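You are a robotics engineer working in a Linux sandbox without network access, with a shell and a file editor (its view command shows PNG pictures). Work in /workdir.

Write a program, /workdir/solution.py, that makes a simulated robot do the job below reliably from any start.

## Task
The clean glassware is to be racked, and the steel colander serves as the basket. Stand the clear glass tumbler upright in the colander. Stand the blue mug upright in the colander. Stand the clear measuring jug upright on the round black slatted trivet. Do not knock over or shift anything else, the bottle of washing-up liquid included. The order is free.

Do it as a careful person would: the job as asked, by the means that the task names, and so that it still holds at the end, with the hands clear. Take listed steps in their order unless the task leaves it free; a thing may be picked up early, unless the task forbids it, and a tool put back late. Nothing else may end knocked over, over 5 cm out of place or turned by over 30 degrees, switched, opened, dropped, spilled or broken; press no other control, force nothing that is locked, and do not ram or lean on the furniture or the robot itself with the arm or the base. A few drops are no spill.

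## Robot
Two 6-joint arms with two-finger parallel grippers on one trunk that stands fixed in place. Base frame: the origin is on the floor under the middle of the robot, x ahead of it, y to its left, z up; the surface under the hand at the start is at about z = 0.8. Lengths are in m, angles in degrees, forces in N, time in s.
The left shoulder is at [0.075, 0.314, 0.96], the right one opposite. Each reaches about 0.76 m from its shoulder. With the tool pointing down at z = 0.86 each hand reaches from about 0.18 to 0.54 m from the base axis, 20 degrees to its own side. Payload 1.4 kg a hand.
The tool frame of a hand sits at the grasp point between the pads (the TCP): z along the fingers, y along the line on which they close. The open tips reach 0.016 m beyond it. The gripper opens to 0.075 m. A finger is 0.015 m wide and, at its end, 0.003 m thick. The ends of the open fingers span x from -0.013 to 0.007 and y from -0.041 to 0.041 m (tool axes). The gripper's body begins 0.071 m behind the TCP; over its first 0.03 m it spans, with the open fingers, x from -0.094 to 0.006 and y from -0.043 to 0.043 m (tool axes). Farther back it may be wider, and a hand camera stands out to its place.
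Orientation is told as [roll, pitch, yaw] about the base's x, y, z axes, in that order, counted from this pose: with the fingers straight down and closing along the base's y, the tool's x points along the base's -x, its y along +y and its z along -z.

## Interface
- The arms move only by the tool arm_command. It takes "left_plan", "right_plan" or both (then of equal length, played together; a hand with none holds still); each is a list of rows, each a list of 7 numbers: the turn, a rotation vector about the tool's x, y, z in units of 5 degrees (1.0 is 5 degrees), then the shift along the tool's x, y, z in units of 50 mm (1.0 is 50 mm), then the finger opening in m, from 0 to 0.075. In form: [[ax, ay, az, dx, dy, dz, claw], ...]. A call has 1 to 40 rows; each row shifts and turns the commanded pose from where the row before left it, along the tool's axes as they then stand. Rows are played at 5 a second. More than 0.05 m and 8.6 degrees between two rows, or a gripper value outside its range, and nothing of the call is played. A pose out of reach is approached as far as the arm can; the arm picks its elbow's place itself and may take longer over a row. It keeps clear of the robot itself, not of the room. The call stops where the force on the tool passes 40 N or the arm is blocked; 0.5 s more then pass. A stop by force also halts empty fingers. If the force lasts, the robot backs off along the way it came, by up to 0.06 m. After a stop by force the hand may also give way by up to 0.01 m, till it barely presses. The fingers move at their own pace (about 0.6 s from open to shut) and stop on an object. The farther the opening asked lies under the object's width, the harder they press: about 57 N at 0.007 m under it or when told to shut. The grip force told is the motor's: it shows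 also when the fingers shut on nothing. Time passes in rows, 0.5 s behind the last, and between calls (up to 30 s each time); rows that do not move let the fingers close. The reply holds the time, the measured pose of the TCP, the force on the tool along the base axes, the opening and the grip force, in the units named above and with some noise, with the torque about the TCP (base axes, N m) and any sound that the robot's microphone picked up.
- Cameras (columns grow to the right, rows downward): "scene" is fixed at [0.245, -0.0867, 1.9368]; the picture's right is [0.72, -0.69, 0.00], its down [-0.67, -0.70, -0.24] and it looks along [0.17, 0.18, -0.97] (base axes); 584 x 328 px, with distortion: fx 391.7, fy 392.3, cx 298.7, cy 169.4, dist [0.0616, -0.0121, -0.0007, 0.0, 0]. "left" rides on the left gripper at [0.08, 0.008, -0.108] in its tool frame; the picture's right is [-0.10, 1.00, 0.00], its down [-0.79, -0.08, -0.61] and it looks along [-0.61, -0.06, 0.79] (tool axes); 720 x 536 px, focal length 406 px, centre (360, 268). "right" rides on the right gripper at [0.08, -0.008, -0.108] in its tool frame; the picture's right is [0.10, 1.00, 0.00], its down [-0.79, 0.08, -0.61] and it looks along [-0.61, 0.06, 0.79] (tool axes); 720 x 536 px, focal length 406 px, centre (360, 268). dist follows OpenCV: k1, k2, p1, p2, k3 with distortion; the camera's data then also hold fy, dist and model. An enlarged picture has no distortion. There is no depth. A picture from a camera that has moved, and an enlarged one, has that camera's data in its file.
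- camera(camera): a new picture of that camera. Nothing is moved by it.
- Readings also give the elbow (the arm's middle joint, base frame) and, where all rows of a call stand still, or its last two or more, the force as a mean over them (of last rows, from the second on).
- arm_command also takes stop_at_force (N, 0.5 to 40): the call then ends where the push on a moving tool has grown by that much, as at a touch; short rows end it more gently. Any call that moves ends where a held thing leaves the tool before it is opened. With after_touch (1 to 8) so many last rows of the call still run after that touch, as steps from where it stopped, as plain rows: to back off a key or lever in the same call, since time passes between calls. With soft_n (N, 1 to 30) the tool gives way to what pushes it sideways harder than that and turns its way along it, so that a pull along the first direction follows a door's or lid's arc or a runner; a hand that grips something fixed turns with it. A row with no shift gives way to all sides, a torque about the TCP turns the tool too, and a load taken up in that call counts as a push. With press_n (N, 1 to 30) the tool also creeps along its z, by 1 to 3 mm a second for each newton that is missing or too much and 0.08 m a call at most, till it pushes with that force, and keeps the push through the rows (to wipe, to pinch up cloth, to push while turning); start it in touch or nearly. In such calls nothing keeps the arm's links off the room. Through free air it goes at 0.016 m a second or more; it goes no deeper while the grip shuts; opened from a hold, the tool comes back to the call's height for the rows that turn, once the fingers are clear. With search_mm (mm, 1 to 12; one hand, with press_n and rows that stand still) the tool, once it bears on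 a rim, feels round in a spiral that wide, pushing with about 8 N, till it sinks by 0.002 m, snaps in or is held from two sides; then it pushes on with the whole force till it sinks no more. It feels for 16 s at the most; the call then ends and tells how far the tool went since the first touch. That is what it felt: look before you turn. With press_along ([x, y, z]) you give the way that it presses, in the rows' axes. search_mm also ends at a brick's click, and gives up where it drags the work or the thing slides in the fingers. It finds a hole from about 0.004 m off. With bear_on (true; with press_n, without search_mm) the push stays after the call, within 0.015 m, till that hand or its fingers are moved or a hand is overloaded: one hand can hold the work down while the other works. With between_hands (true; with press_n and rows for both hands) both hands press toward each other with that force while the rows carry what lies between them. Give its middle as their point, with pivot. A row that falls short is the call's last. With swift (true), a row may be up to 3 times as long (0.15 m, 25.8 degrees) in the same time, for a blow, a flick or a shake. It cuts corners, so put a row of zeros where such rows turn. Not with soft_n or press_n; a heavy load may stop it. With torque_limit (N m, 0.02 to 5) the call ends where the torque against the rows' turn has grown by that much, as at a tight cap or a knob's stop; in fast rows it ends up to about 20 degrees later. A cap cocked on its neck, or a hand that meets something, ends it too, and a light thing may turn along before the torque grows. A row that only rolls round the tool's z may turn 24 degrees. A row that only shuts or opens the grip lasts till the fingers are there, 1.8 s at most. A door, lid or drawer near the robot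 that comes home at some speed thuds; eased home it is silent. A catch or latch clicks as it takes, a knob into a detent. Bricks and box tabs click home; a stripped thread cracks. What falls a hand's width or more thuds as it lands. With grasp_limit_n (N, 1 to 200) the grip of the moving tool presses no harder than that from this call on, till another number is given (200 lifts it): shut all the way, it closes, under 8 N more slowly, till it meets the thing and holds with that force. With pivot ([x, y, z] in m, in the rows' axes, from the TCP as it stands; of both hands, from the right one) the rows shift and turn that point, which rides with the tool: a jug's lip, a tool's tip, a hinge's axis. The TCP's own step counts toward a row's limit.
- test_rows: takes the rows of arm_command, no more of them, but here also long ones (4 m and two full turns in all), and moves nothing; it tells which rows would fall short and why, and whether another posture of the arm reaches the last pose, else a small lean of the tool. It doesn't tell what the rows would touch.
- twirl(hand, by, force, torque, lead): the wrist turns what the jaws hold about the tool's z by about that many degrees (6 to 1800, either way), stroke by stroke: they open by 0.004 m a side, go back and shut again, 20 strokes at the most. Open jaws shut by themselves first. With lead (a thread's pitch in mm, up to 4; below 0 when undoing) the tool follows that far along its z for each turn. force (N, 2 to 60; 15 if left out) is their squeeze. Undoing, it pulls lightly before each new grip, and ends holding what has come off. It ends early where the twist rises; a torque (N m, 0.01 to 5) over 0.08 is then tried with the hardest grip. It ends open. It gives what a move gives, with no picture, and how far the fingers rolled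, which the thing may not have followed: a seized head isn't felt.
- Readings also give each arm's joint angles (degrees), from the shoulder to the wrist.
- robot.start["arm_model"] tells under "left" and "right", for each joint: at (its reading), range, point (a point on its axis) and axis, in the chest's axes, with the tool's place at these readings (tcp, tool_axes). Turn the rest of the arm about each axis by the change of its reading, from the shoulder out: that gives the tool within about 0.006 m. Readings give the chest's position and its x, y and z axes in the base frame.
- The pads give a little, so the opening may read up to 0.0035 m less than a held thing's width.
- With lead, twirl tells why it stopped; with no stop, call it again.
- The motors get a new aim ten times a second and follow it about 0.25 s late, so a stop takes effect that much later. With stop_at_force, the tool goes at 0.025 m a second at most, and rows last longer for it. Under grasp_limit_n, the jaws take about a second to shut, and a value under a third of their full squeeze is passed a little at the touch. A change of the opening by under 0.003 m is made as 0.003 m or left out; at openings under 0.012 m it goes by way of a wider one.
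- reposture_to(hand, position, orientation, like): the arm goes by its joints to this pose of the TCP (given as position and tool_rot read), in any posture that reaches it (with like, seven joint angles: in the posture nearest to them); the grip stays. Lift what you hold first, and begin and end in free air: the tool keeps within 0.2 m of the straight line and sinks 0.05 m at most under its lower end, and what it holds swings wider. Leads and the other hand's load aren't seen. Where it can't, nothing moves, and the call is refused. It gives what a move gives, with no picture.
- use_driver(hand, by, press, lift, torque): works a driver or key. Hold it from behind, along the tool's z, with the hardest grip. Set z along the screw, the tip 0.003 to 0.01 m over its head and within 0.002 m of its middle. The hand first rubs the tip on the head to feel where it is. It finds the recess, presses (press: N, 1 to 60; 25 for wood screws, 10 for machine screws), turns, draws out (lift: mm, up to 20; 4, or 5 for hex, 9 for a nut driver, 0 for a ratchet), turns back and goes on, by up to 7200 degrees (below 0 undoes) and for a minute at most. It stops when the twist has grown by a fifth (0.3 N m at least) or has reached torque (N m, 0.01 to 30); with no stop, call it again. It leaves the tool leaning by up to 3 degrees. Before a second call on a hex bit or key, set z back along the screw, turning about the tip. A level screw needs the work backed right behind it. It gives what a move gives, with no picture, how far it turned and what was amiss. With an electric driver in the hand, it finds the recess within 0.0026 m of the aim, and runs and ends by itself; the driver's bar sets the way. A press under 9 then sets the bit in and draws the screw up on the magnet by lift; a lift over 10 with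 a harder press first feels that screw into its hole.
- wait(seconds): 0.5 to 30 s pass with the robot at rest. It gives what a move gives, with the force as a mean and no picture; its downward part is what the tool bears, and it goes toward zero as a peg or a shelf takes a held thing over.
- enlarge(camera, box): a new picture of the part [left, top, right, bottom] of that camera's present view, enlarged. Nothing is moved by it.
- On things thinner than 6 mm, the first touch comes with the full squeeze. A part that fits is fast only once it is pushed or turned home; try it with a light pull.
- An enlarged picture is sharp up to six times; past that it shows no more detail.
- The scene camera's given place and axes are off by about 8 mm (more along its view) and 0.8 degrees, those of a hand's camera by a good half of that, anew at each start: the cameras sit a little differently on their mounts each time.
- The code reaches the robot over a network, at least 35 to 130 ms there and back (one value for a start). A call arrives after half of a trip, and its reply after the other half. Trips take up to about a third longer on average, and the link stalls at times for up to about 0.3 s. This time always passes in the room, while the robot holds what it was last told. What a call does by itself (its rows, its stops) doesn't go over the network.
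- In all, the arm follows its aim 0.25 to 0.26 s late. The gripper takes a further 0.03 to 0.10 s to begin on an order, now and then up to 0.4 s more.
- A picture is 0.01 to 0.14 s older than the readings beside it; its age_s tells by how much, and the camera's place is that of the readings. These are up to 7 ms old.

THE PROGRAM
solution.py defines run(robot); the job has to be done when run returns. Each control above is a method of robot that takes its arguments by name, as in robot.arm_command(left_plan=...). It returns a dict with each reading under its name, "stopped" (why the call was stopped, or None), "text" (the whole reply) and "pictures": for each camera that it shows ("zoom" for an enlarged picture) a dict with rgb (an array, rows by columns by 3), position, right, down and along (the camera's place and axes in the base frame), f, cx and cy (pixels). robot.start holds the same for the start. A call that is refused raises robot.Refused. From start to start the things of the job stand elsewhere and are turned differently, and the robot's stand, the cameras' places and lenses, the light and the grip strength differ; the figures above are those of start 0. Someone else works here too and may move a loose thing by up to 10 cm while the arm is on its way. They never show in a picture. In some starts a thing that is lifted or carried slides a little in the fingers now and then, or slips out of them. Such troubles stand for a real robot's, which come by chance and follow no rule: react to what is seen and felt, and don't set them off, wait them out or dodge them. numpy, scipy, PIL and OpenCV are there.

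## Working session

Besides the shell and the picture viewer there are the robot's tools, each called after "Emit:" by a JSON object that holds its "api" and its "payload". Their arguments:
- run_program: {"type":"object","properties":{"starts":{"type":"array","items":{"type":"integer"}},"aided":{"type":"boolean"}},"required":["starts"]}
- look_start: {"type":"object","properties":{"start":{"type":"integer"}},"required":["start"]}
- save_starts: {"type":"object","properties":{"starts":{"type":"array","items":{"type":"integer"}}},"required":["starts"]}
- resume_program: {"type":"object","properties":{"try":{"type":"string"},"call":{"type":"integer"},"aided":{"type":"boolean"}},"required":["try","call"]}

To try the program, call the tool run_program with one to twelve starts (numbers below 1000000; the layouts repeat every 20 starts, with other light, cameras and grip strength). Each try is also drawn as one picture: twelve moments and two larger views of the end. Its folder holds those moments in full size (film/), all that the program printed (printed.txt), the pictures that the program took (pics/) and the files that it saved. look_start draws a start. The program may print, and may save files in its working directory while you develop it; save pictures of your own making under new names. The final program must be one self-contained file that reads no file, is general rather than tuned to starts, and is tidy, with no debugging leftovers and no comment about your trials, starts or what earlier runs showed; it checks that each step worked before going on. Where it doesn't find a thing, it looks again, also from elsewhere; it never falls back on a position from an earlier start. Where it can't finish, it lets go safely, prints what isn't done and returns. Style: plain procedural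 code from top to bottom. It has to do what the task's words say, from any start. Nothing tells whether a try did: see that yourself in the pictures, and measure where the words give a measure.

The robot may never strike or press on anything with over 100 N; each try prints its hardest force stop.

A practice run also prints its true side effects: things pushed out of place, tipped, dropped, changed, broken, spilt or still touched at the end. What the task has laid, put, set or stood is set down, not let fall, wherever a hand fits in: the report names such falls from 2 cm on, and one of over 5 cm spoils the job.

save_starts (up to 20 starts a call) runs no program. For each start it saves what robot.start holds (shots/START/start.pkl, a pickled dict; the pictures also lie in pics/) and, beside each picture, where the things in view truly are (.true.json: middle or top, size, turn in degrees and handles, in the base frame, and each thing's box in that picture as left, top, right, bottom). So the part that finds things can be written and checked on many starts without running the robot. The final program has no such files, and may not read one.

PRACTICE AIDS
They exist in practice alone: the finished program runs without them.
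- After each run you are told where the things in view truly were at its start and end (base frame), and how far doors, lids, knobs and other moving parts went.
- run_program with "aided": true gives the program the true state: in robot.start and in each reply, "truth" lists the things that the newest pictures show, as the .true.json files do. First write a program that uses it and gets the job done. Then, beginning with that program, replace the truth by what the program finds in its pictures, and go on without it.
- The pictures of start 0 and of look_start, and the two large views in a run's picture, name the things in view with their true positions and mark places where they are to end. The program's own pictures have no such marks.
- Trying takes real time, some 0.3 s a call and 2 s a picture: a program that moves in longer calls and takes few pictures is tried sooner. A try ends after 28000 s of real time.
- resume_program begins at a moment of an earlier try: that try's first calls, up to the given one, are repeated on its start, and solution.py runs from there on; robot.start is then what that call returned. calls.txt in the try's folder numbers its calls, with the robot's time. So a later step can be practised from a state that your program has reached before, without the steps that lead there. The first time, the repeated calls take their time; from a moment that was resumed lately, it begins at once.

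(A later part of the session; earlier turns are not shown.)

Emit:
{"api": "run_program", "payload": {"starts": [0,1,2,3,4,5,7,9,12,15,18,19], "aided": true}}

```text
start 0: the program ran to its end; ended at 70 s after 42 calls; force stops 0; side effects: none; picture: runs/011_start0/film.png
truly, at the start (base frame, m): tumbler middle [0.553, 0.335, 0.846], turned 161.0 degrees; colander middle [0.443, 0.043, 0.862], turned 173.0 degrees; mug middle [0.391, 0.348, 0.847], turned -1.0 degrees; measuring jug middle [0.437, -0.254, 0.872], turned 60.0 degrees; trivet middle [0.72, -0.08, 0.809], turned -90.0 degrees; washing-up liquid middle [0.868, 0.07, 0.912], turned 49.0 degrees; cup of peas middle [0.63, -0.24, 0.838], turned -90.0 degrees; cup of sweetcorn middle [0.755, -0.285, 0.838], turned -90.0 degrees; top counter unit drawer middle [0.56, 0.605, 0.684], slid to 0.0 (shut 0.0, open 0.475); right burner knob middle [0.639, 0.432, 0.851], turned to 0.0 degrees (shut 0.0, open 160.0); second counter unit drawer middle [0.56, 0.605, 0.562], slid to 0.0 (shut 0.0, open 0.475)
truly, at the end (base frame, m): tumbler middle [0.528, 0.307, 0.846], turned 165.0 degrees; colander middle [0.443, 0.043, 0.862], turned 173.0 degrees; mug middle [0.373, 0.336, 0.847], turned -1.0 degrees; measuring jug middle [0.437, -0.254, 0.872], turned 60.0 degrees; trivet middle [0.72, -0.08, 0.809], turned -90.0 degrees; washing-up liquid middle [0.868, 0.07, 0.912], turned 49.0 degrees; cup of peas middle [0.63, -0.24, 0.838], turned -90.0 degrees; cup of sweetcorn middle [0.755, -0.285, 0.838], turned -90.0 degrees; wooden spatula middle [0.81, 0.2, 0.806], turned -2.0 degrees; burner cap middle [0.865, 0.432, 0.908], turned -90.0 degrees; pan support middle [0.872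, 0.422, 0.91], turned -54.0 degrees
truly, parts that move: top counter unit drawer slides from 0 (shut) to 475 (open) mm: 0 at the start, 0 to 0 on the way, 0 at the end; right burner knob turns from 0 (shut) to 160 (open) degrees: 0 at the start, 0 to 0 on the way, 0 at the end; second counter unit drawer slides from 0 (shut) to 475 (open) mm: 0 at the start, 0 to 0 on the way, 0 at the end

start 1: the program ran to its end; ended at 69 s after 40 calls; force stops 1, the hardest at 40 N; side effects: none; picture: runs/011_start1/film.png
truly, at the start (base frame, m): tumbler middle [0.425, 0.37, 0.846], turned 112.0 degrees; colander middle [0.404, 0.14, 0.862], turned -2.0 degrees; mug middle [0.3, 0.445, 0.847], turned 107.0 degrees; measuring jug middle [0.392, -0.195, 0.872], turned -58.0 degrees; trivet middle [0.684, -0.025, 0.809], turned 1.0 degrees; washing-up liquid middle [0.728, 0.157, 0.912], turned -178.0 degrees; cup of peas middle [0.58, -0.19, 0.838], turned -90.0 degrees; cup of sweetcorn middle [0.705, -0.235, 0.838], turned -90.0 degrees; top counter unit drawer middle [0.51, 0.655, 0.684], slid to 0.0 (shut 0.0, open 0.475); right burner knob middle [0.589, 0.482, 0.851], turned to 0.0 degrees (shut 0.0, open 160.0); left burner knob middle [0.589, 0.85, 0.851], turned to 0.0 degrees (shut 0.0, open 160.0); second counter unit drawer middle [0.51, 0.655, 0.562], slid to 0.0 (shut 0.0, open 0.475); pot lid middle [0.915, -0.18, 0.824], turned -90.0 degrees
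truly, at the end (base frame, m): tumbler middle [0.401, 0.33, 0.846], turned 111.0 degrees; colander middle [0.404, 0.14, 0.862], turned -2.0 degrees; mug middle [0.295, 0.443, 0.847], turned 103.0 degrees; measuring jug middle [0.392, -0.195, 0.872], turned -58.0 degrees; trivet middle [0.684, -0.025, 0.809], turned 1.0 degrees; washing-up liquid middle [0.728, 0.157, 0.912], turned -178.0 degrees; cup of peas middle [0.58, -0.19, 0.838], turned -90.0 degrees; cup of sweetcorn middle [0.705, -0.235, 0.838], turned -90.0 degrees; right burner knob middle [0.589, 0.482, 0.851], turned to 0.0 degrees (shut 0.0, open 160.0); wooden spatula middle [0.76, 0.25, 0.806], turned -2.0 degrees; burner cap middle [0.815, 0.482, 0.908], turned -90.0 degrees; pan support middle [0.822, 0.472, 0.91], turned -54.0 degrees; pot lid middle [0.915, -0.18, 0.824], turned -90.0 degrees
truly, parts that move: top counter unit drawer slides from 0 (shut) to 475 (open) mm: 0 at the start, 0 to 0 on the way, 0 at the end; right burner knob turns from 0 (shut) to 160 (open) degrees: 0 at the start, 0 to 0 on the way, 0 at the end; left burner knob turns from 0 (shut) to 160 (open) degrees: 0 at the start, 0 to 0 on the way, 0 at the end; second counter unit drawer slides from 0 (shut) to 475 (open) mm: 0 at the start, 0 to 0 on the way, 0 at the end
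mug stopped in row 5 (left hand): the force on the tool passed i

start 2: the program ran to its end; ended at 47 s after 28 calls; force stops 0; side effects: none; picture: runs/011_start2/film.png
truly, at the start (base frame, m): tumbler middle [0.468, 0.367, 0.846], turned 149.0 degrees; colander middle [0.5, 0.0, 0.862], turned -90.0 degrees; mug middle [0.478, 0.231, 0.847], turned 84.0 degrees; measuring jug middle [0.462, -0.268, 0.872], turned 89.0 degrees; trivet middle [0.72, -0.13, 0.809], turned -90.0 degrees; washing-up liquid middle [0.888, 0.032, 0.912], turned 56.0 degrees; top counter unit drawer middle [0.56, 0.555, 0.684], slid to 0.0 (shut 0.0, open 0.475); cup of peas middle [0.63, -0.29, 0.838], turned -90.0 degrees; right burner knob middle [0.639, 0.382, 0.851], turned to 0.0 degrees (shut 0.0, open 160.0); left burner knob middle [0.639, 0.75, 0.851], turned to 0.0 degrees (shut 0.0, open 160.0); second counter unit drawer middle [0.56, 0.555, 0.562], slid to 0.0 (shut 0.0, open 0.475)
truly, at the end (base frame, m): tumbler middle [0.527, 0.399, 0.846], turned 122.0 degrees; colander middle [0.5, 0.0, 0.862], turned -90.0 degrees; mug middle [0.469, 0.239, 0.847], turned 91.0 degrees; measuring jug middle [0.462, -0.268, 0.872], turned 89.0 degrees; trivet middle [0.72, -0.13, 0.809], turned -90.0 degrees; washing-up liquid middle [0.888, 0.032, 0.912], turned 56.0 degrees; right burner knob middle [0.639, 0.382, 0.851], turned to 0.0 degrees (shut 0.0, open 160.0); cup of peas middle [0.63, -0.29, 0.838], turned -90.0 degrees; burner cap middle [0.865, 0.382, 0.908], turned -90.0 degrees; pan support middle [0.872, 0.372, 0.91], turned -54.0 degrees; top counter unit drawer middle [0.56, 0.555, 0.684], slid to 0.0 (shut 0.0, open 0.475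); gas stove middle [0.836, 0.56, 0.855], turned -90.0 degrees; skimmer middle [0.835, 0.663, 1.042], turned -121.0 degrees; left burner knob middle [0.639, 0.75, 0.851], turned to 0.0 degrees (shut 0.0, open 160.0)
truly, parts that move: top counter unit drawer slides from 0 (shut) to 475 (open) mm: 0 at the start, 0 to 0 on the way, 0 at the end; right burner knob turns from 0 (shut) to 160 (open) degrees: 0 at the start, 0 to 0 on the way, 0 at the end; left burner knob turns from 0 (shut) to 160 (open) degrees: 0 at the start, 0 to 0 on the way, 0 at the end; second counter unit drawer slides from 0 (shut) to 475 (open) mm: 0 at the start, 0 to 0 on the way, 0 at the end
tumbler the fingers met something on their way in
tumbler stopped in row 8 (left hand): the held thing left the tool;

start 3: the program ran to its end; ended at 57 s after 34 calls; force stops 0; side effects: none; picture: runs/011_start3/film.png
truly, at the start (base frame, m): tumbler middle [0.526, 0.263, 0.846], turned 116.0 degrees; colander middle [0.452, -0.033, 0.862], turned -4.0 degrees; mug middle [0.374, 0.289, 0.847], turned -161.0 degrees; measuring jug middle [0.429, -0.3, 0.872], turned -78.0 degrees; trivet middle [0.754, -0.093, 0.809], turned -92.0 degrees; washing-up liquid middle [0.827, 0.048, 0.912], turned -166.0 degrees; cup of peas middle [0.63, -0.29, 0.838], turned -90.0 degrees; cup of sweetcorn middle [0.755, -0.335, 0.838], turned -90.0 degrees; right burner knob middle [0.639, 0.382, 0.851], turned to 0.0 degrees (shut 0.0, open 160.0); top counter unit drawer middle [0.56, 0.555, 0.684], slid to 0.0 (shut 0.0, open 0.475)
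truly, at the end (base frame, m): tumbler middle [0.523, 0.256, 0.846], turned 116.0 degrees; colander middle [0.452, -0.033, 0.862], turned -4.0 degrees; mug middle [0.363, 0.289, 0.847], turned -157.0 degrees; measuring jug middle [0.429, -0.3, 0.872], turned -78.0 degrees; trivet middle [0.754, -0.093, 0.809], turned -92.0 degrees; washing-up liquid middle [0.827, 0.048, 0.912], turned -166.0 degrees; cup of peas middle [0.63, -0.29, 0.838], turned -90.0 degrees; right burner knob middle [0.639, 0.382, 0.851], turned to 0.0 degrees (shut 0.0, open 160.0); cup of sweetcorn middle [0.755, -0.335, 0.838], turned -90.0 degrees; wooden spatula middle [0.81, 0.15, 0.806], turned -2.0 degrees; burner cap middle [0.865, 0.382, 0.908], turned -90.0 degrees; pan support middle [0.872, 0.372, 0.91], turned -54.0 degrees
truly, parts that move: right burner knob turns from 0 (shut) to 160 (open) degrees: 0 at the start, 0 to 0 on the way, 0 at the end; top counter unit drawer slides from 0 (shut) to 475 (open) mm: 0 at the start, 0 to 0 on the way, 0 at the end
tumbler the fingers met something on their way in

start 4: the program ran to its end; ended at 69 s after 42 calls; force stops 0; side effects: none; picture: runs/011_start4/film.png
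truly, at the start (base frame, m): tumbler middle [0.459, 0.442, 0.846], turned -178.0 degrees; colander middle [0.55, 0.1, 0.862], turned -90.0 degrees; mug middle [0.417, 0.322, 0.847], turned 21.0 degrees; measuring jug middle [0.479, -0.206, 0.872], turned 108.0 degrees; trivet middle [0.77, -0.03, 0.809], turned -90.0 degrees; washing-up liquid middle [0.791, 0.124, 0.912], turned 160.0 degrees; cup of peas middle [0.68, -0.19, 0.838], turned -90.0 degrees; top counter unit drawer middle [0.61, 0.655, 0.684], slid to 0.0 (shut 0.0, open 0.475); right burner knob middle [0.689, 0.482, 0.851], turned to 0.0 degrees (shut 0.0, open 160.0)
truly, at the end (base frame, m): tumbler middle [0.441, 0.461, 0.846], turned -179.0 degrees; colander middle [0.55, 0.1, 0.862], turned -90.0 degrees; mug middle [0.407, 0.321, 0.847], turned 27.0 degrees; measuring jug middle [0.479, -0.206, 0.872], turned 108.0 degrees; trivet middle [0.77, -0.03, 0.809], turned -90.0 degrees; washing-up liquid middle [0.791, 0.124, 0.912], turned 160.0 degrees; right burner knob middle [0.689, 0.482, 0.851], turned to 0.0 degrees (shut 0.0, open 160.0); cup of peas middle [0.68, -0.19, 0.838], turned -90.0 degrees
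truly, parts that move: top counter unit drawer slides from 0 (shut) to 475 (open) mm: 0 at the start, 0 to 0 on the way, 0 at the end; right burner knob turns from 0 (shut) to 160 (open) degrees: 0 at the start, 0 to 0 on the way, 0 at the end; second counter unit drawer slides from 0 (shut) to 475 (open) mm: 0 at the start, 0 to 0 on the way, 0 at the end; left burner knob turns from 0 (shut) to 160 (open) degrees: 0 at the start, 0 to 0 on the way, 0 at the end

start 5: the program ran to its end; ended at 74 s after 42 calls; force stops 0; side effects: none; picture: runs/011_start5/film.png
truly, at the start (base frame, m): tumbler middle [0.521, 0.272, 0.846], turned 168.0 degrees; colander middle [0.486, 0.048, 0.862], turned 171.0 degrees; mug middle [0.412, 0.432, 0.847], turned 152.0 degrees; measuring jug middle [0.48, -0.272, 0.872], turned -65.0 degrees; trivet middle [0.77, -0.08, 0.809], turned -90.0 degrees; washing-up liquid middle [0.932, 0.057, 0.912], turned 107.0 degrees; top counter unit drawer middle [0.61, 0.605, 0.684], slid to 0.0 (shut 0.0, open 0.475); cup of peas middle [0.68, -0.24, 0.838], turned -90.0 degrees; right burner knob middle [0.689, 0.432, 0.851], turned to 0.0 degrees (shut 0.0, open 160.0)
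truly, at the end (base frame, m): tumbler middle [0.514, 0.287, 0.846], turned 171.0 degrees; colander middle [0.486, 0.048, 0.862], turned 171.0 degrees; mug middle [0.406, 0.426, 0.847], turned 154.0 degrees; measuring jug middle [0.48, -0.272, 0.872], turned -65.0 degrees; trivet middle [0.77, -0.08, 0.809], turned -90.0 degrees; washing-up liquid middle [0.932, 0.057, 0.912], turned 107.0 degrees; right burner knob middle [0.689, 0.432, 0.851], turned to 0.0 degrees (shut 0.0, open 160.0); cup of peas middle [0.68, -0.24, 0.838], turned -90.0 degrees; wooden spatula middle [0.86, 0.2, 0.806], turned -2.0 degrees; burner cap middle [0.915, 0.432, 0.908], turned -90.0 degrees; pan support middle [0.922, 0.422, 0.91], turned -54.0 degrees
truly, parts that move: top counter unit drawer slides from 0 (shut) to 475 (open) mm: 0 at the start, 0 to 0 on the way, 0 at the end; right burner knob turns from 0 (shut) to 160 (open) degrees: 0 at the start, 0 to 0 on the way, 0 at the end

start 7: the program ran to its end; ended at 56 s after 34 calls; force stops 0; side effects: none; picture: runs/011_start7/film.png
truly, at the start (base frame, m): tumbler middle [0.511, 0.447, 0.846], turned 116.0 degrees; colander middle [0.5, 0.1, 0.862], turned -90.0 degrees; mug middle [0.352, 0.395, 0.847], turned -105.0 degrees; measuring jug middle [0.457, -0.158, 0.872], turned 166.0 degrees; trivet middle [0.72, -0.03, 0.809], turned -90.0 degrees; washing-up liquid middle [0.874, 0.139, 0.912], turned -166.0 degrees; cup of peas middle [0.63, -0.19, 0.838], turned -90.0 degrees; top counter unit drawer middle [0.56, 0.655, 0.684], slid to 0.0 (shut 0.0, open 0.475); cup of sweetcorn middle [0.755, -0.235, 0.838], turned -90.0 degrees; right burner knob middle [0.639, 0.482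, 0.851], turned to 0.0 degrees (shut 0.0, open 160.0); second counter unit drawer middle [0.56, 0.655, 0.562], slid to 0.0 (shut 0.0, open 0.475)
truly, at the end (base frame, m): tumbler middle [0.507, 0.437, 0.846], turned 115.0 degrees; colander middle [0.5, 0.1, 0.862], turned -90.0 degrees; mug middle [0.341, 0.395, 0.847], turned -106.0 degrees; measuring jug middle [0.457, -0.158, 0.872], turned 166.0 degrees; trivet middle [0.72, -0.03, 0.809], turned -90.0 degrees; washing-up liquid middle [0.874, 0.139, 0.912], turned -166.0 degrees; right burner knob middle [0.639, 0.482, 0.851], turned to 0.0 degrees (shut 0.0, open 160.0); cup of peas middle [0.63, -0.19, 0.838], turned -90.0 degrees; burner cap middle [0.865, 0.482, 0.908], turned -90.0 degrees; pan support middle [0.872, 0.472, 0.91], turned -54.0 degrees; wooden spatula middle [0.81, 0.25, 0.806], turned -2.0 degrees; cup of sweetcorn middle [0.755, -0.235, 0.838], turned -90.0 degrees; gas stove middle [0.836, 0.66, 0.855], turned -90.0 degrees
truly, parts that move: top counter unit drawer slides from 0 (shut) to 475 (open) mm: 0 at the start, 0 to 0 on the way, 0 at the end; right burner knob turns from 0 (shut) to 160 (open) degrees: 0 at the start, 0 to 0 on the way, 0 at the end; second counter unit drawer slides from 0 (shut) to 475 (open) mm: 0 at the start, 0 to 0 on the way, 0 at the end; left burner knob turns from 0 (shut) to 160 (open) degrees: 0 at the start, 0 to 0 on the way, 0 at the end
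tumbler the fingers met something on their way in

start 9: the program ran to its end; ended at 73 s after 42 calls; force stops 0; side effects: none; picture: runs/011_start9/film.png
truly, at the start (base frame, m): tumbler middle [0.472, 0.282, 0.846], turned -98.0 degrees; colander middle [0.5, 0.05, 0.862], turned -90.0 degrees; mug middle [0.45, 0.411, 0.847], turned 65.0 degrees; measuring jug middle [0.416, -0.221, 0.872], turned -30.0 degrees; trivet middle [0.725, -0.058, 0.809], turned -93.0 degrees; washing-up liquid middle [0.817, 0.107, 0.912], turned 107.0 degrees; cup of peas middle [0.63, -0.24, 0.838], turned -90.0 degrees; top counter unit drawer middle [0.56, 0.605, 0.684], slid to 0.0 (shut 0.0, open 0.475); right burner knob middle [0.639, 0.432, 0.851], turned to 0.0 degrees (shut 0.0, open 160.0); cup of sweetcorn middle [0.755, -0.285, 0.838], turned -90.0 degrees; left burner knob middle [0.639, 0.8, 0.851], turned to 0.0 degrees (shut 0.0, open 160.0); second counter unit drawer middle [0.56, 0.605, 0.562], slid to 0.0 (shut 0.0, open 0.475)
truly, at the end (base frame, m): tumbler middle [0.455, 0.279, 0.846], turned -98.0 degrees; colander middle [0.5, 0.049, 0.862], turned -91.0 degrees; mug middle [0.442, 0.414, 0.847], turned 67.0 degrees; measuring jug middle [0.416, -0.221, 0.872], turned -30.0 degrees; trivet middle [0.725, -0.058, 0.809], turned -93.0 degrees; washing-up liquid middle [0.817, 0.107, 0.912], turned 107.0 degrees; right burner knob middle [0.639, 0.432, 0.851], turned to 0.0 degrees (shut 0.0, open 160.0); cup of peas middle [0.63, -0.24, 0.838], turned -90.0 degrees; cup of sweetcorn middle [0.755, -0.285, 0.838], turned -90.0 degrees; wooden spatula middle [0.81, 0.2, 0.806], turned -2.0 degrees
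truly, parts that move: top counter unit drawer slides from 0 (shut) to 475 (open) mm: 0 at the start, 0 to 0 on the way, 0 at the end; right burner knob turns from 0 (shut) to 160 (open) degrees: 0 at the start, 0 to 0 on the way, 0 at the end; left burner knob turns from 0 (shut) to 160 (open) degrees: 0 at the start, 0 to 0 on the way, 0 at the end; second counter unit drawer slides from 0 (shut) to 475 (open) mm: 0 at the start, 0 to 0 on the way, 0 at the end

start 12: the program ran to its end; ended at 54 s after 34 calls; force stops 0; side effects: none; picture: runs/011_start12/film.png
truly, at the start (base frame, m): tumbler middle [0.511, 0.269, 0.846], turned -118.0 degrees; colander middle [0.451, -0.037, 0.862], turned -94.0 degrees; mug middle [0.372, 0.306, 0.847], turned -25.0 degrees; measuring jug middle [0.469, -0.3, 0.872], turned 90.0 degrees; trivet middle [0.72, -0.13, 0.809], turned -90.0 degrees; washing-up liquid middle [0.684, 0.043, 0.912], turned -162.0 degrees; right burner knob middle [0.639, 0.382, 0.851], turned to 0.0 degrees (shut 0.0, open 160.0); cup of peas middle [0.63, -0.29, 0.838], turned -90.0 degrees; top counter unit drawer middle [0.56, 0.555, 0.684], slid to 0.0 (shut 0.0, open 0.475); second counter unit drawer middle [0.56, 0.555, 0.562], slid to 0.0 (shut 0.0, open 0.475)
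truly, at the end (base frame, m): tumbler middle [0.504, 0.262, 0.846], turned -117.0 degrees; colander middle [0.451, -0.037, 0.862], turned -94.0 degrees; mug middle [0.363, 0.31, 0.847], turned -15.0 degrees; measuring jug middle [0.469, -0.3, 0.872], turned 90.0 degrees; trivet middle [0.72, -0.13, 0.809], turned -90.0 degrees; washing-up liquid middle [0.684, 0.043, 0.912], turned -162.0 degrees; cup of peas middle [0.63, -0.29, 0.838], turned -90.0 degrees; wooden spatula middle [0.81, 0.15, 0.806], turned -2.0 degrees; burner cap middle [0.865, 0.382, 0.908], turned -90.0 degrees; pan support middle [0.872, 0.372, 0.91], turned -54.0 degrees; top counter unit drawer middle [0.56, 0.555, 0.684], slid to 0.0 (shut 0.0, open 0.475)
truly, parts that move: right burner knob turns from 0 (shut) to 160 (open) degrees: 0 at the start, 0 to 0 on the way, 0 at the end; top counter unit drawer slides from 0 (shut) to 475 (open) mm: 0 at the start, 0 to 0 on the way, 0 at the end; second counter unit drawer slides from 0 (shut) to 475 (open) mm: 0 at the start, 0 to 0 on the way, 0 at the end
tumbler the fingers met something on their way in

start 15: the program ran to its end; ended at 75 s after 42 calls; force stops 0; side effects: none; picture: runs/011_start15/film.png
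truly, at the start (base frame, m): tumbler middle [0.545, 0.269, 0.846], turned -93.0 degrees; colander middle [0.5, 0.05, 0.862], turned -90.0 degrees; mug middle [0.38, 0.318, 0.847], turned -71.0 degrees; measuring jug middle [0.476, -0.245, 0.872], turned 178.0 degrees; trivet middle [0.72, -0.08, 0.809], turned -90.0 degrees; washing-up liquid middle [0.783, 0.085, 0.912], turned -69.0 degrees; top counter unit drawer middle [0.56, 0.605, 0.684], slid to 0.0 (shut 0.0, open 0.475); cup of peas middle [0.63, -0.24, 0.838], turned -90.0 degrees; right burner knob middle [0.639, 0.432, 0.851], turned to 0.0 degrees (shut 0.0, open 160.0); left burner knob middle [0.639, 0.8, 0.851], turned to 0.0 degrees (shut 0.0, open 160.0); second counter unit drawer middle [0.56, 0.605, 0.562], slid to 0.0 (shut 0.0, open 0.475)
truly, at the end (base frame, m): tumbler middle [0.543, 0.263, 0.846], turned -76.0 degrees; colander middle [0.5, 0.05, 0.862], turned -90.0 degrees; mug middle [0.38, 0.317, 0.847], turned -65.0 degrees; measuring jug middle [0.476, -0.245, 0.872], turned 178.0 degrees; trivet middle [0.72, -0.08, 0.809], turned -90.0 degrees; washing-up liquid middle [0.783, 0.085, 0.912], turned -69.0 degrees; right burner knob middle [0.639, 0.432, 0.851], turned to 0.0 degrees (shut 0.0, open 160.0); wooden spatula middle [0.81, 0.2, 0.806], turned -2.0 degrees; burner cap middle [0.865, 0.432, 0.908], turned -90.0 degrees; pan support middle [0.872, 0.422, 0.91], turned -54.0 degrees; cup of peas middle [0.63, -0.24, 0.838], turned -90.0 degrees; gas stove middle [0.836, 0.61, 0.855], turned -90.0 degrees
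truly, parts that move: top counter unit drawer slides from 0 (shut) to 475 (open) mm: 0 at the start, 0 to 0 on the way, 0 at the end; right burner knob turns from 0 (shut) to 160 (open) degrees: 0 at the start, 0 to 0 on the way, 0 at the end; left burner knob turns from 0 (shut) to 160 (open) degrees: 0 at the start, 0 to 0 on the way, 0 at the end; second counter unit drawer slides from 0 (shut) to 475 (open) mm: 0 at the start, 0 to 0 on the way, 0 at the end

start 18: the program ran to its end; ended at 66 s after 38 calls; force stops 0; side effects: mug tipped; mug was dropped, not set down; mug was let fall 14 cm into its place; picture: runs/011_start18/film.png
truly, at the start (base frame, m): tumbler middle [0.528, 0.341, 0.846], turned 117.0 degrees; colander middle [0.486, -0.033, 0.862], turned 179.0 degrees; mug middle [0.495, 0.177, 0.847], turned 89.0 degrees; measuring jug middle [0.458, -0.284, 0.872], turned -29.0 degrees; trivet middle [0.753, -0.105, 0.809], turned 0.0 degrees; washing-up liquid middle [0.732, 0.037, 0.912], turned -23.0 degrees; cup of peas middle [0.68, -0.29, 0.838], turned -90.0 degrees; top counter unit drawer middle [0.61, 0.555, 0.684], slid to 0.0 (shut 0.0, open 0.475); right burner knob middle [0.689, 0.382, 0.851], turned to 0.0 degrees (shut 0.0, open 160.0); left burner knob middle [0.689, 0.75, 0.851], turned to 0.0 degrees (shut 0.0, open 160.0); second counter unit drawer middle [0.61, 0.555, 0.562], slid to 0.0 (shut 0.0, open 0.475); cup of sweetcorn middle [0.805, -0.335, 0.838], turned -90.0 degrees
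truly, at the end (base frame, m): tumbler middle [0.504, 0.34, 0.846], turned 126.0 degrees; colander middle [0.486, -0.041, 0.862], turned 175.0 degrees; mug middle [0.453, -0.026, 0.863], turned 161.0 degrees; measuring jug middle [0.458, -0.284, 0.872], turned -29.0 degrees; trivet middle [0.753, -0.105, 0.809], turned 0.0 degrees; washing-up liquid middle [0.732, 0.037, 0.912], turned -23.0 degrees; right burner knob middle [0.689, 0.382, 0.851], turned to 0.0 degrees (shut 0.0, open 160.0); cup of peas middle [0.68, -0.29, 0.838], turned -90.0 degrees; top counter unit drawer middle [0.61, 0.555, 0.684], slid to 0.0 (shut 0.0, open 0.475); wooden spatula middle [0.86, 0.15, 0.806], turned -2.0 degrees; burner cap middle [0.915, 0.382, 0.908], turned -90.0 degrees; pan support middle [0.922, 0.372, 0.91], turned -54.0 degrees; cup of sweetcorn middle [0.805, -0.335, 0.838], turned -90.0 degrees
truly, parts that move: top counter unit drawer slides from 0 (shut) to 475 (open) mm: 0 at the start, 0 to 0 on the way, 0 at the end; right burner knob turns from 0 (shut) to 160 (open) degrees: 0 at the start, 0 to 0 on the way, 0 at the end; left burner knob turns from 0 (shut) to 160 (open) degrees: 0 at the start, 0 to 0 on the way, 0 at the end; second counter unit drawer slides from 0 (shut) to 475 (open) mm: 0 at the start, 0 to 0 on the way, 0 at the end
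mug stopped in row 8 (left hand): the held thing left the tool;

start 19: the program ran to its end; ended at 54 s after 34 calls; force stops 0; side effects: none; picture: runs/011_start19/film.png
truly, at the start (base frame, m): tumbler middle [0.544, 0.24, 0.846], turned 84.0 degrees; colander middle [0.5, 0.0, 0.862], turned -90.0 degrees; mug middle [0.428, 0.244, 0.847], turned 177.0 degrees; measuring jug middle [0.4, -0.338, 0.872], turned -40.0 degrees; trivet middle [0.72, -0.13, 0.809], turned -90.0 degrees; washing-up liquid middle [0.855, 0.03, 0.912], turned -100.0 degrees; cup of peas middle [0.63, -0.29, 0.838], turned -90.0 degrees; cup of sweetcorn middle [0.755, -0.335, 0.838], turned -90.0 degrees; right burner knob middle [0.639, 0.382, 0.851], turned to 0.0 degrees (shut 0.0, open 160.0); top counter unit drawer middle [0.56, 0.555, 0.684], slid to 0.0 (shut 0.0, open 0.475)
truly, at the end (base frame, m): tumbler middle [0.536, 0.35, 0.846], turned 95.0 degrees; colander middle [0.5, 0.0, 0.862], turned -90.0 degrees; mug middle [0.421, 0.24, 0.847], turned 179.0 degrees; measuring jug middle [0.4, -0.338, 0.872], turned -40.0 degrees; trivet middle [0.72, -0.13, 0.809], turned -90.0 degrees; washing-up liquid middle [0.855, 0.03, 0.912], turned -100.0 degrees; right burner knob middle [0.639, 0.382, 0.851], turned to 0.0 degrees (shut 0.0, open 160.0); cup of peas middle [0.63, -0.29, 0.838], turned -90.0 degrees; cup of sweetcorn middle [0.755, -0.335, 0.838], turned -90.0 degrees; burner cap middle [0.865, 0.382, 0.908], turned -90.0 degrees; pan support middle [0.872, 0.372, 0.91], turned -54.0 degrees; gas stove middle [0.836, 0.56, 0.855], turned -90.0 degrees; wooden spatula middle [0.81, 0.15, 0.806], turned -2.0 degrees; left burner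 knob middle [0.639, 0.75, 0.851], turned to 0.0 degrees (shut 0.0, open 160.0); skimmer middle [0.835, 0.663, 1.042], turned -121.0 degrees
truly, parts that move: right burner knob turns from 0 (shut) to 160 (open) degrees: 0 at the start, 0 to 0 on the way, 0 at the end; top counter unit drawer slides from 0 (shut) to 475 (open) mm: 0 at the start, 0 to 0 on the way, 0 at the end; left burner knob turns from 0 (shut) to 160 (open) degrees: 0 at the start, 0 to 0 on the way, 0 at the end
tumbler the fingers met something on their way in
```

```bash
cd /workdir && python3 dev/holds.py runs/011_*
```

```text
011_start0 tumbler depth 39 w 9.6 F 57.1 t3 [ 5. 37. -7.] -> z1.040 d[ -3.   5. -32.] w 5.2 F57 t8 -> z1.031 d[-3. -3. -4.] w 4.9 F57 t3 -> z0.887 d[ 2. -1.  4.] w 4.9 F57 t3
011_start0 mug depth 25 w 7.5 F 56.9 t4 [ -0.  36. -23.] -> z1.042 d[ -0.  -1. -40.] w 3.8 F56 t5
011_start0 tumbler depth 32 w 8.4 F 57.1 t5 [  4.  40. -14.] -> z1.035 d[-3. -2. -3.] w 8.4 F57 t3 -> z0.894 d[ 2. -1.  3.] w 8.4 F57 t5
011_start1 tumbler depth 42 w 11.2 F 54.6 t2 [ -4. -33.  -4.]
011_start1 mug depth 31 w 9.5 F 54.9 t4 [ -2.  28. -17.]
011_start1 tumbler depth 44 w 11.1 F 55.2 t7 [  3. -39.  -2.]
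011_start12 mug depth 38 w 11.5 F 52.1 t3 [ 2. 36. -9.]
011_start12 tumbler depth 32 w 8.5 F 51.9 t3 [  3.  39. -14.] -> z0.899 d[-1. -1. -4.] w 8.0 F52 t4
011_start15 tumbler depth 46 w 10.5 F 51.4 t2 [  6. -33.   0.]
011_start15 mug depth 42 w 10.5 F 52.0 t2 [  4. -32.  -5.]
011_start15 tumbler depth 36 w 7.7 F 52.1 t2 [  6. -35. -10.]
011_start18 tumbler depth 40 w 8.8 F 59.9 t3 [  1. -35.  -6.] -> z1.040 d[ 3.  1. -5.] w 7.3 F60 t2
011_start18 mug depth 44 w 11.5 F 60.2 t7 [ -2. -38.  -3.] -> z1.050 d[  64.  -79. -182.] w 0.0 F43 t89
011_start19 mug depth 32 w 10.4 F 54.7 t2 [ -6.  37. -16.]
011_start19 tumbler depth 38 w 8.6 F 55.2 t4 [ -2. -38.  -8.] -> z1.048 d[-3.  0. -6.] w 8.4 F55 t5 -> z0.886 d[5. 1. 2.] w 7.4 F55 t4
011_start2 mug depth 36 w 9.9 F 55.2 t2 [  9.  34. -12.] -> z1.040 d[-4.  0. -4.] w 7.5 F55 t5
011_start2 tumbler depth 37 w 8.5 F 55.2 t3 [ -1. -36.  -9.] -> z0.950 d[ -0.  10. -95.] w 0.0 F43 t0
011_start3 tumbler depth 37 w 8.1 F 51.3 t4 [-0. 38. -9.]
011_start3 mug depth 46 w 11.4 F 51.1 t3 [ 2. 34. -1.]
011_start4 tumbler depth 25 w 7.4 F 49.6 t1 [ -3. -40. -21.]
011_start4 mug depth 44 w 11.7 F 50.0 t2 [-2. 33. -4.]
011_start4 tumbler depth 36 w 7.8 F 49.9 t3 [  1. -39. -10.]
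011_start5 tumbler depth 45 w 12.0 F 55.4 t6 [  4. -35.  -1.] -> z1.040 d[-2.  1. -4.] w 12.0 F55 t4 -> z0.887 d[1. 2. 4.] w 12.0 F55 t6
011_start5 mug depth 43 w 13.3 F 55.0 t3 [-1. 27. -5.]
011_start5 tumbler depth 30 w 8.7 F 55.4 t3 [ -1. -37. -16.]
011_start7 tumbler depth 33 w 8.1 F 54.9 t2 [  3.  33. -13.]
011_start7 mug depth 40 w 11.0 F 55.2 t3 [  5. -36.  -8.]
011_start9 tumbler depth 38 w 8.5 F 57.3 t2 [-9. 33. -8.]
011_start9 mug depth 33 w 8.5 F 57.1 t2 [  8. -35. -15.]
011_start9 tumbler depth 45 w 9.0 F 57.2 t1 [ 1. 34. -1.]
```

```bash
cd /workdir && cat build.sh && wc -l src/*.py && cat src/a_head.py src/b_see.py
```

```text
#!/bin/sh
cd /workdir; cat src/[a-e]_*.py > solution.py
[ "$1" = dev ] && cat dev/wrap.py >> solution.py
python3 -c "import ast;ast.parse(open('/workdir/solution.py').read())"
   90 src/a_head.py
  128 src/b_see.py
  118 src/c_arm.py
  111 src/d_find.py
  258 src/e_job.py
  705 total
"""Stand the measuring jug on the trivet, and the mug and the tumbler in the colander.

Things are found by matching their known outlines to the edges in a picture: first in the
scene camera, then from close by in a hand camera. A thing's place is the middle of its rim.
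Lengths are in metres and angles in degrees.
"""
from itertools import product

import cv2
import numpy as np
from scipy.spatial.transform import Rotation

UP = np.array([0.0, 0.0, 1.0])
COUNTER = 0.8

# The things: radius of the rim, height, and radius with the handles.
RADIUS = {"colander": 0.117, "trivet": 0.09, "mug": 0.037, "jug": 0.0585, "tumbler": 0.0385}
HEIGHT = {"colander": 0.125, "trivet": 0.018, "mug": 0.095, "jug": 0.145, "tumbler": 0.092}
GIRTH = {"colander": 0.15, "trivet": 0.09, "mug": 0.077, "jug": 0.101, "tumbler": 0.04}
COLANDER_DEPTH = 0.103
# Where each thing belongs, and about how high over the counter its foot stands there.
HOME = {"jug": "trivet", "mug": "colander", "tumbler": "colander"}
RAISED = {"jug": 0.018, "mug": 0.022, "tumbler": 0.052}

# The arms: foot of the first joint, link lengths, and the tool's axes with the fingers down.
MOUNT = {"left": np.array([0.06, 0.3, 0.96]), "right": np.array([0.06, -0.3, 0.96])}
SHOULDER, UPPER_ARM, FOREARM, WRIST, HAND, CRANK = 0.02, 0.264, 0.2522, 0.074, 0.1663, 0.044
FOREARM_BEND = 13.75
FINGERS_DOWN = np.diag([-1.0, 1.0, -1.0])
# Balls (tool x, y, z, radius) that stand for the fingers, the gripper's body and its camera.
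HAND_BALLS = np.array([[0, 0.025, 0.005, 0.012], [0, -0.025, 0.005, 0.012],
                       [-0.015, 0.03, -0.04, 0.02], [-0.015, -0.03, -0.04, 0.02],
                       [-0.015, 0.04, -0.09, 0.025], [-0.015, -0.04, -0.09, 0.025],
                       [0.08, 0, -0.108, 0.022]])

TRAVEL_HEIGHT = 1.07
RIM_DEPTH = 0.026
RIM_TILT = 26
TRIES = 7


class Setback(Exception):
    """A step did not work as planned."""


# ---------------------------------------------------------------- geometry

def unit(angle):
    return np.array([np.cos(np.radians(angle)), np.sin(np.radians(angle)), 0.0])


def bearing(vector):
    return np.degrees(np.arctan2(vector[1], vector[0]))


def wrap(angle):
    return (angle + 180) % 360 - 180


def at_height(point, z):
    return np.array([point[0], point[1], z])


def apart(a, b):
    """Level distance between points."""
    return np.linalg.norm((a - b)[..., :2], axis=-1)


def turn(vector):
    return Rotation.from_rotvec(vector, degrees=True).as_matrix()


def slant(axis):
    return np.degrees(np.arccos(np.clip(axis[2], -1, 1)))


def tipped_to(axis):
    """The shortest turn from straight up to the axis."""
    return turn(slant(axis) * unit(bearing(axis) + 90))


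def tool_axes(angles):
    return Rotation.from_euler("xyz", angles, degrees=True).as_matrix() @ FINGERS_DOWN


def facing(heading, tilt):
    """Tool axes with the fingers swung out from straight down toward the heading."""
    return tool_axes([0, -tilt, heading])


# ---------------------------------------------------------------- pictures

def project(view, points):
    """Pixel places of points in a picture without distortion."""
    ray = (points - view["position"]) @ np.array([view["right"], view["down"], view["along"]]).T
    return view["f"] * ray[..., :2] / np.maximum(ray[..., 2:], 0.01) + [view["cx"], view["cy"]]


def with_edges(picture):
    """Add each pixel's edge direction (angle doubled), scaled so that faint edges count too."""
    image = cv2.GaussianBlur(np.sqrt(picture["rgb"].astype(np.float32) + 4), (0, 0), 0.8)
    gx, gy = cv2.Sobel(image, -1, 1, 0), cv2.Sobel(image, -1, 0, 1)
    strength = np.sqrt((gx * gx + gy * gy).sum(2) + 1e-6)
    level = cv2.GaussianBlur(strength, (0, 0), 3) + 1.5 * np.median(strength)
    edges = np.dstack([(gy * gy - gx * gx).sum(2), -2 * (gx * gy).sum(2)])
    return dict(picture, edges=edges / (strength * level)[..., None])


def stitch(tiles, size):
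    """Join enlarged parts of one camera's view; the first tile is the top left one."""
    whole = dict(tiles[0], rgb=np.zeros((size[1], size[0], 3), np.uint8),
                 edges=np.zeros((size[1], size[0], 2), np.float32))
    for tile in tiles:
        scale = whole["f"] / tile["f"]
        shift = [whole[key] - 0.5 - scale * (tile[key] - 0.5) for key in ("cx", "cy")]
        for key in ("rgb", "edges"):
            cv2.warpAffine(tile[key], np.column_stack([scale * np.eye(2), shift]), size, whole[key],
                           borderMode=cv2.BORDER_TRANSPARENT)
    return whole


def ring(radius, z=0.0, count=48, span=180):
    return np.array([radius * unit(a) + z * UP for a in np.linspace(-span, span, count + 1)])


def outline(name, handle=False):
    """A thing's edges as short strokes about the middle of its rim, any handle along x."""
    lines = [ring(RADIUS[name])]
    if name == "tumbler":
        lines += [ring(0.035, -0.085, 20)]
    elif name == "colander":
        lines += [ring(0.1105, 0, 20)]
    elif name == "trivet":
        lines += [ring(0.081, 0, 30)]
    elif name == "jug":
        lines += [ring(0.05, -0.143, 24)]
    if name == "jug" and handle:
        lines[0] = ring(RADIUS[name], 0, 40, 135)
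        for side in (-1, 1):
            spout = np.linspace([-0.0414, side * 0.0414, 0], [-0.069, side * 0.008, 0], 8)
            strap = np.linspace([0.06, side * 0.0108, -0.012], [0.088, side * 0.0108, -0.012], 9)
            bar = np.linspace([0.096, side * 0.0105, -0.025], [0.093, side * 0.0095, -0.1], 7)
            lines += [spout, strap, bar]
    return np.concatenate([np.stack([line[:-1], line[1:]], 1) for line in lines])


def softened(view, place, length):
    """The picture's edges, blurred by the given length at that place."""
    pixels = max(round(4 * length * view["f"] / np.linalg.norm(place - view["position"])) / 4, 0.5)
    blurred = view.setdefault("blurred", {})
    if pixels not in blurred:
        blurred[pixels] = cv2.GaussianBlur(view["edges"], (0, 0), pixels)
    return blurred[pixels]


def support(view, edges, strokes, places, axes=np.eye(3)):
    """How well the edges run along an outline, for each of many poses of it."""
    lens = np.array([view["right"], view["down"], view["along"]])
    offsets = ((places - view["position"]) @ lens.T).astype(np.float32)[..., None]
    ends = [(lens @ axes @ strokes[:, end].T).astype(np.float32) + offsets for end in (0, 1)]
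    first, last = [view["f"] * ray[:, :2] / np.maximum(ray[:, 2:], 0.01) for ray in ends]
    middle, (dx, dy) = (first + last - 1) / 2, (last - first).swapaxes(0, 1)
    seen = cv2.remap(edges, middle[:, 0] + view["cx"], middle[:, 1] + view["cy"], cv2.INTER_LINEAR)
    along = seen[..., 0] * (dx * dx - dy * dy) + seen[..., 1] * 2 * dx * dy
    return (along / (dx * dx + dy * dy + 1e-9)).mean(1)


def likely_places(view, strokes, middle, spread, count=1, step=0.004):
    """The best separate matches of an outline on a grid that spreads out from the middle."""
    axes = [m + step * np.arange(-int(s / step), int(s / step) + 1) for m, s in zip(middle, spread)]
    places = np.stack(np.meshgrid(*axes), -1).reshape(-1, 3)
    edges = softened(view, middle, step / 2)
    scores = np.concatenate([support(view, edges, strokes, places[i:i + 500]) for i in range(0, len(places), 500)])
    best = []
    for _ in range(count):
        best.append(places[scores.argmax()])
        scores[apart(places, best[-1]) < 0.015] = -np.inf
    return best


def refine(view, strokes, thing, rise, lean):
    """Fit an outline closely; rise and lean say how free its height and its tilt are."""
    chance = np.random.default_rng(0)
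    mean = np.array([*thing["place"], *np.degrees(np.cross(UP, thing["axis"]))[:2], thing["yaw"]])
    variance = np.diag(np.square([0.003, 0.003, rise, lean, lean, 3]))
    for blur in (0.002, 0.0012, 0.0008, 0.0005):
        edges = softened(view, thing["place"], blur)
        for _ in range(4):
            poses = chance.multivariate_normal(mean, variance, 300, check_valid="ignore")
            axes = turn(poses[:, 3:] * [1, 1, 0]) @ turn(poses[:, 3:] * UP)
            scores = support(view, edges, strokes, poses[:, :3], axes)
            best = poses[np.argsort(-scores)[:40]]
            variance = (best - mean).T @ (best - mean) / len(best)
            mean = best.mean(0)
    return {"place": mean[:3], "axis": turn(mean[3:] * [1, 1, 0]) @ UP, "yaw": mean[5], "score": scores.max()}


def match(view, name, expected, spread, lean):
    """The best fit of a thing within the spread about where it is expected."""
    strokes = outline(name, handle=True)
    turned = strokes @ (tipped_to(expected["axis"]) @ turn(expected["yaw"] * UP)).T
    fits = [refine(view, strokes, dict(expected, place=place), min(spread[2], 0.003), lean)
            for place in likely_places(view, turned, expected["place"], spread, 3)]
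    return max(fits, key=lambda fit: fit["score"])


def colours(view, place, radii, z=0.0, count=36):
    """Colours on rings about a place: radii by angles (from -180 degrees on) by 3."""
    rings = np.array([ring(radius, z, count)[:-1] for radius in radii])
    pixels = (project(view, place + rings) - 0.5).astype(np.float32)
    return cv2.remap(view["rgb"], pixels, None, cv2.INTER_LINEAR).astype(float)


def is_blue(colour):
    red, green, blue = np.moveaxis(colour, -1, 0)
    return (blue > 1.35 * red + 8) & (blue > 1.25 * green + 4)
```

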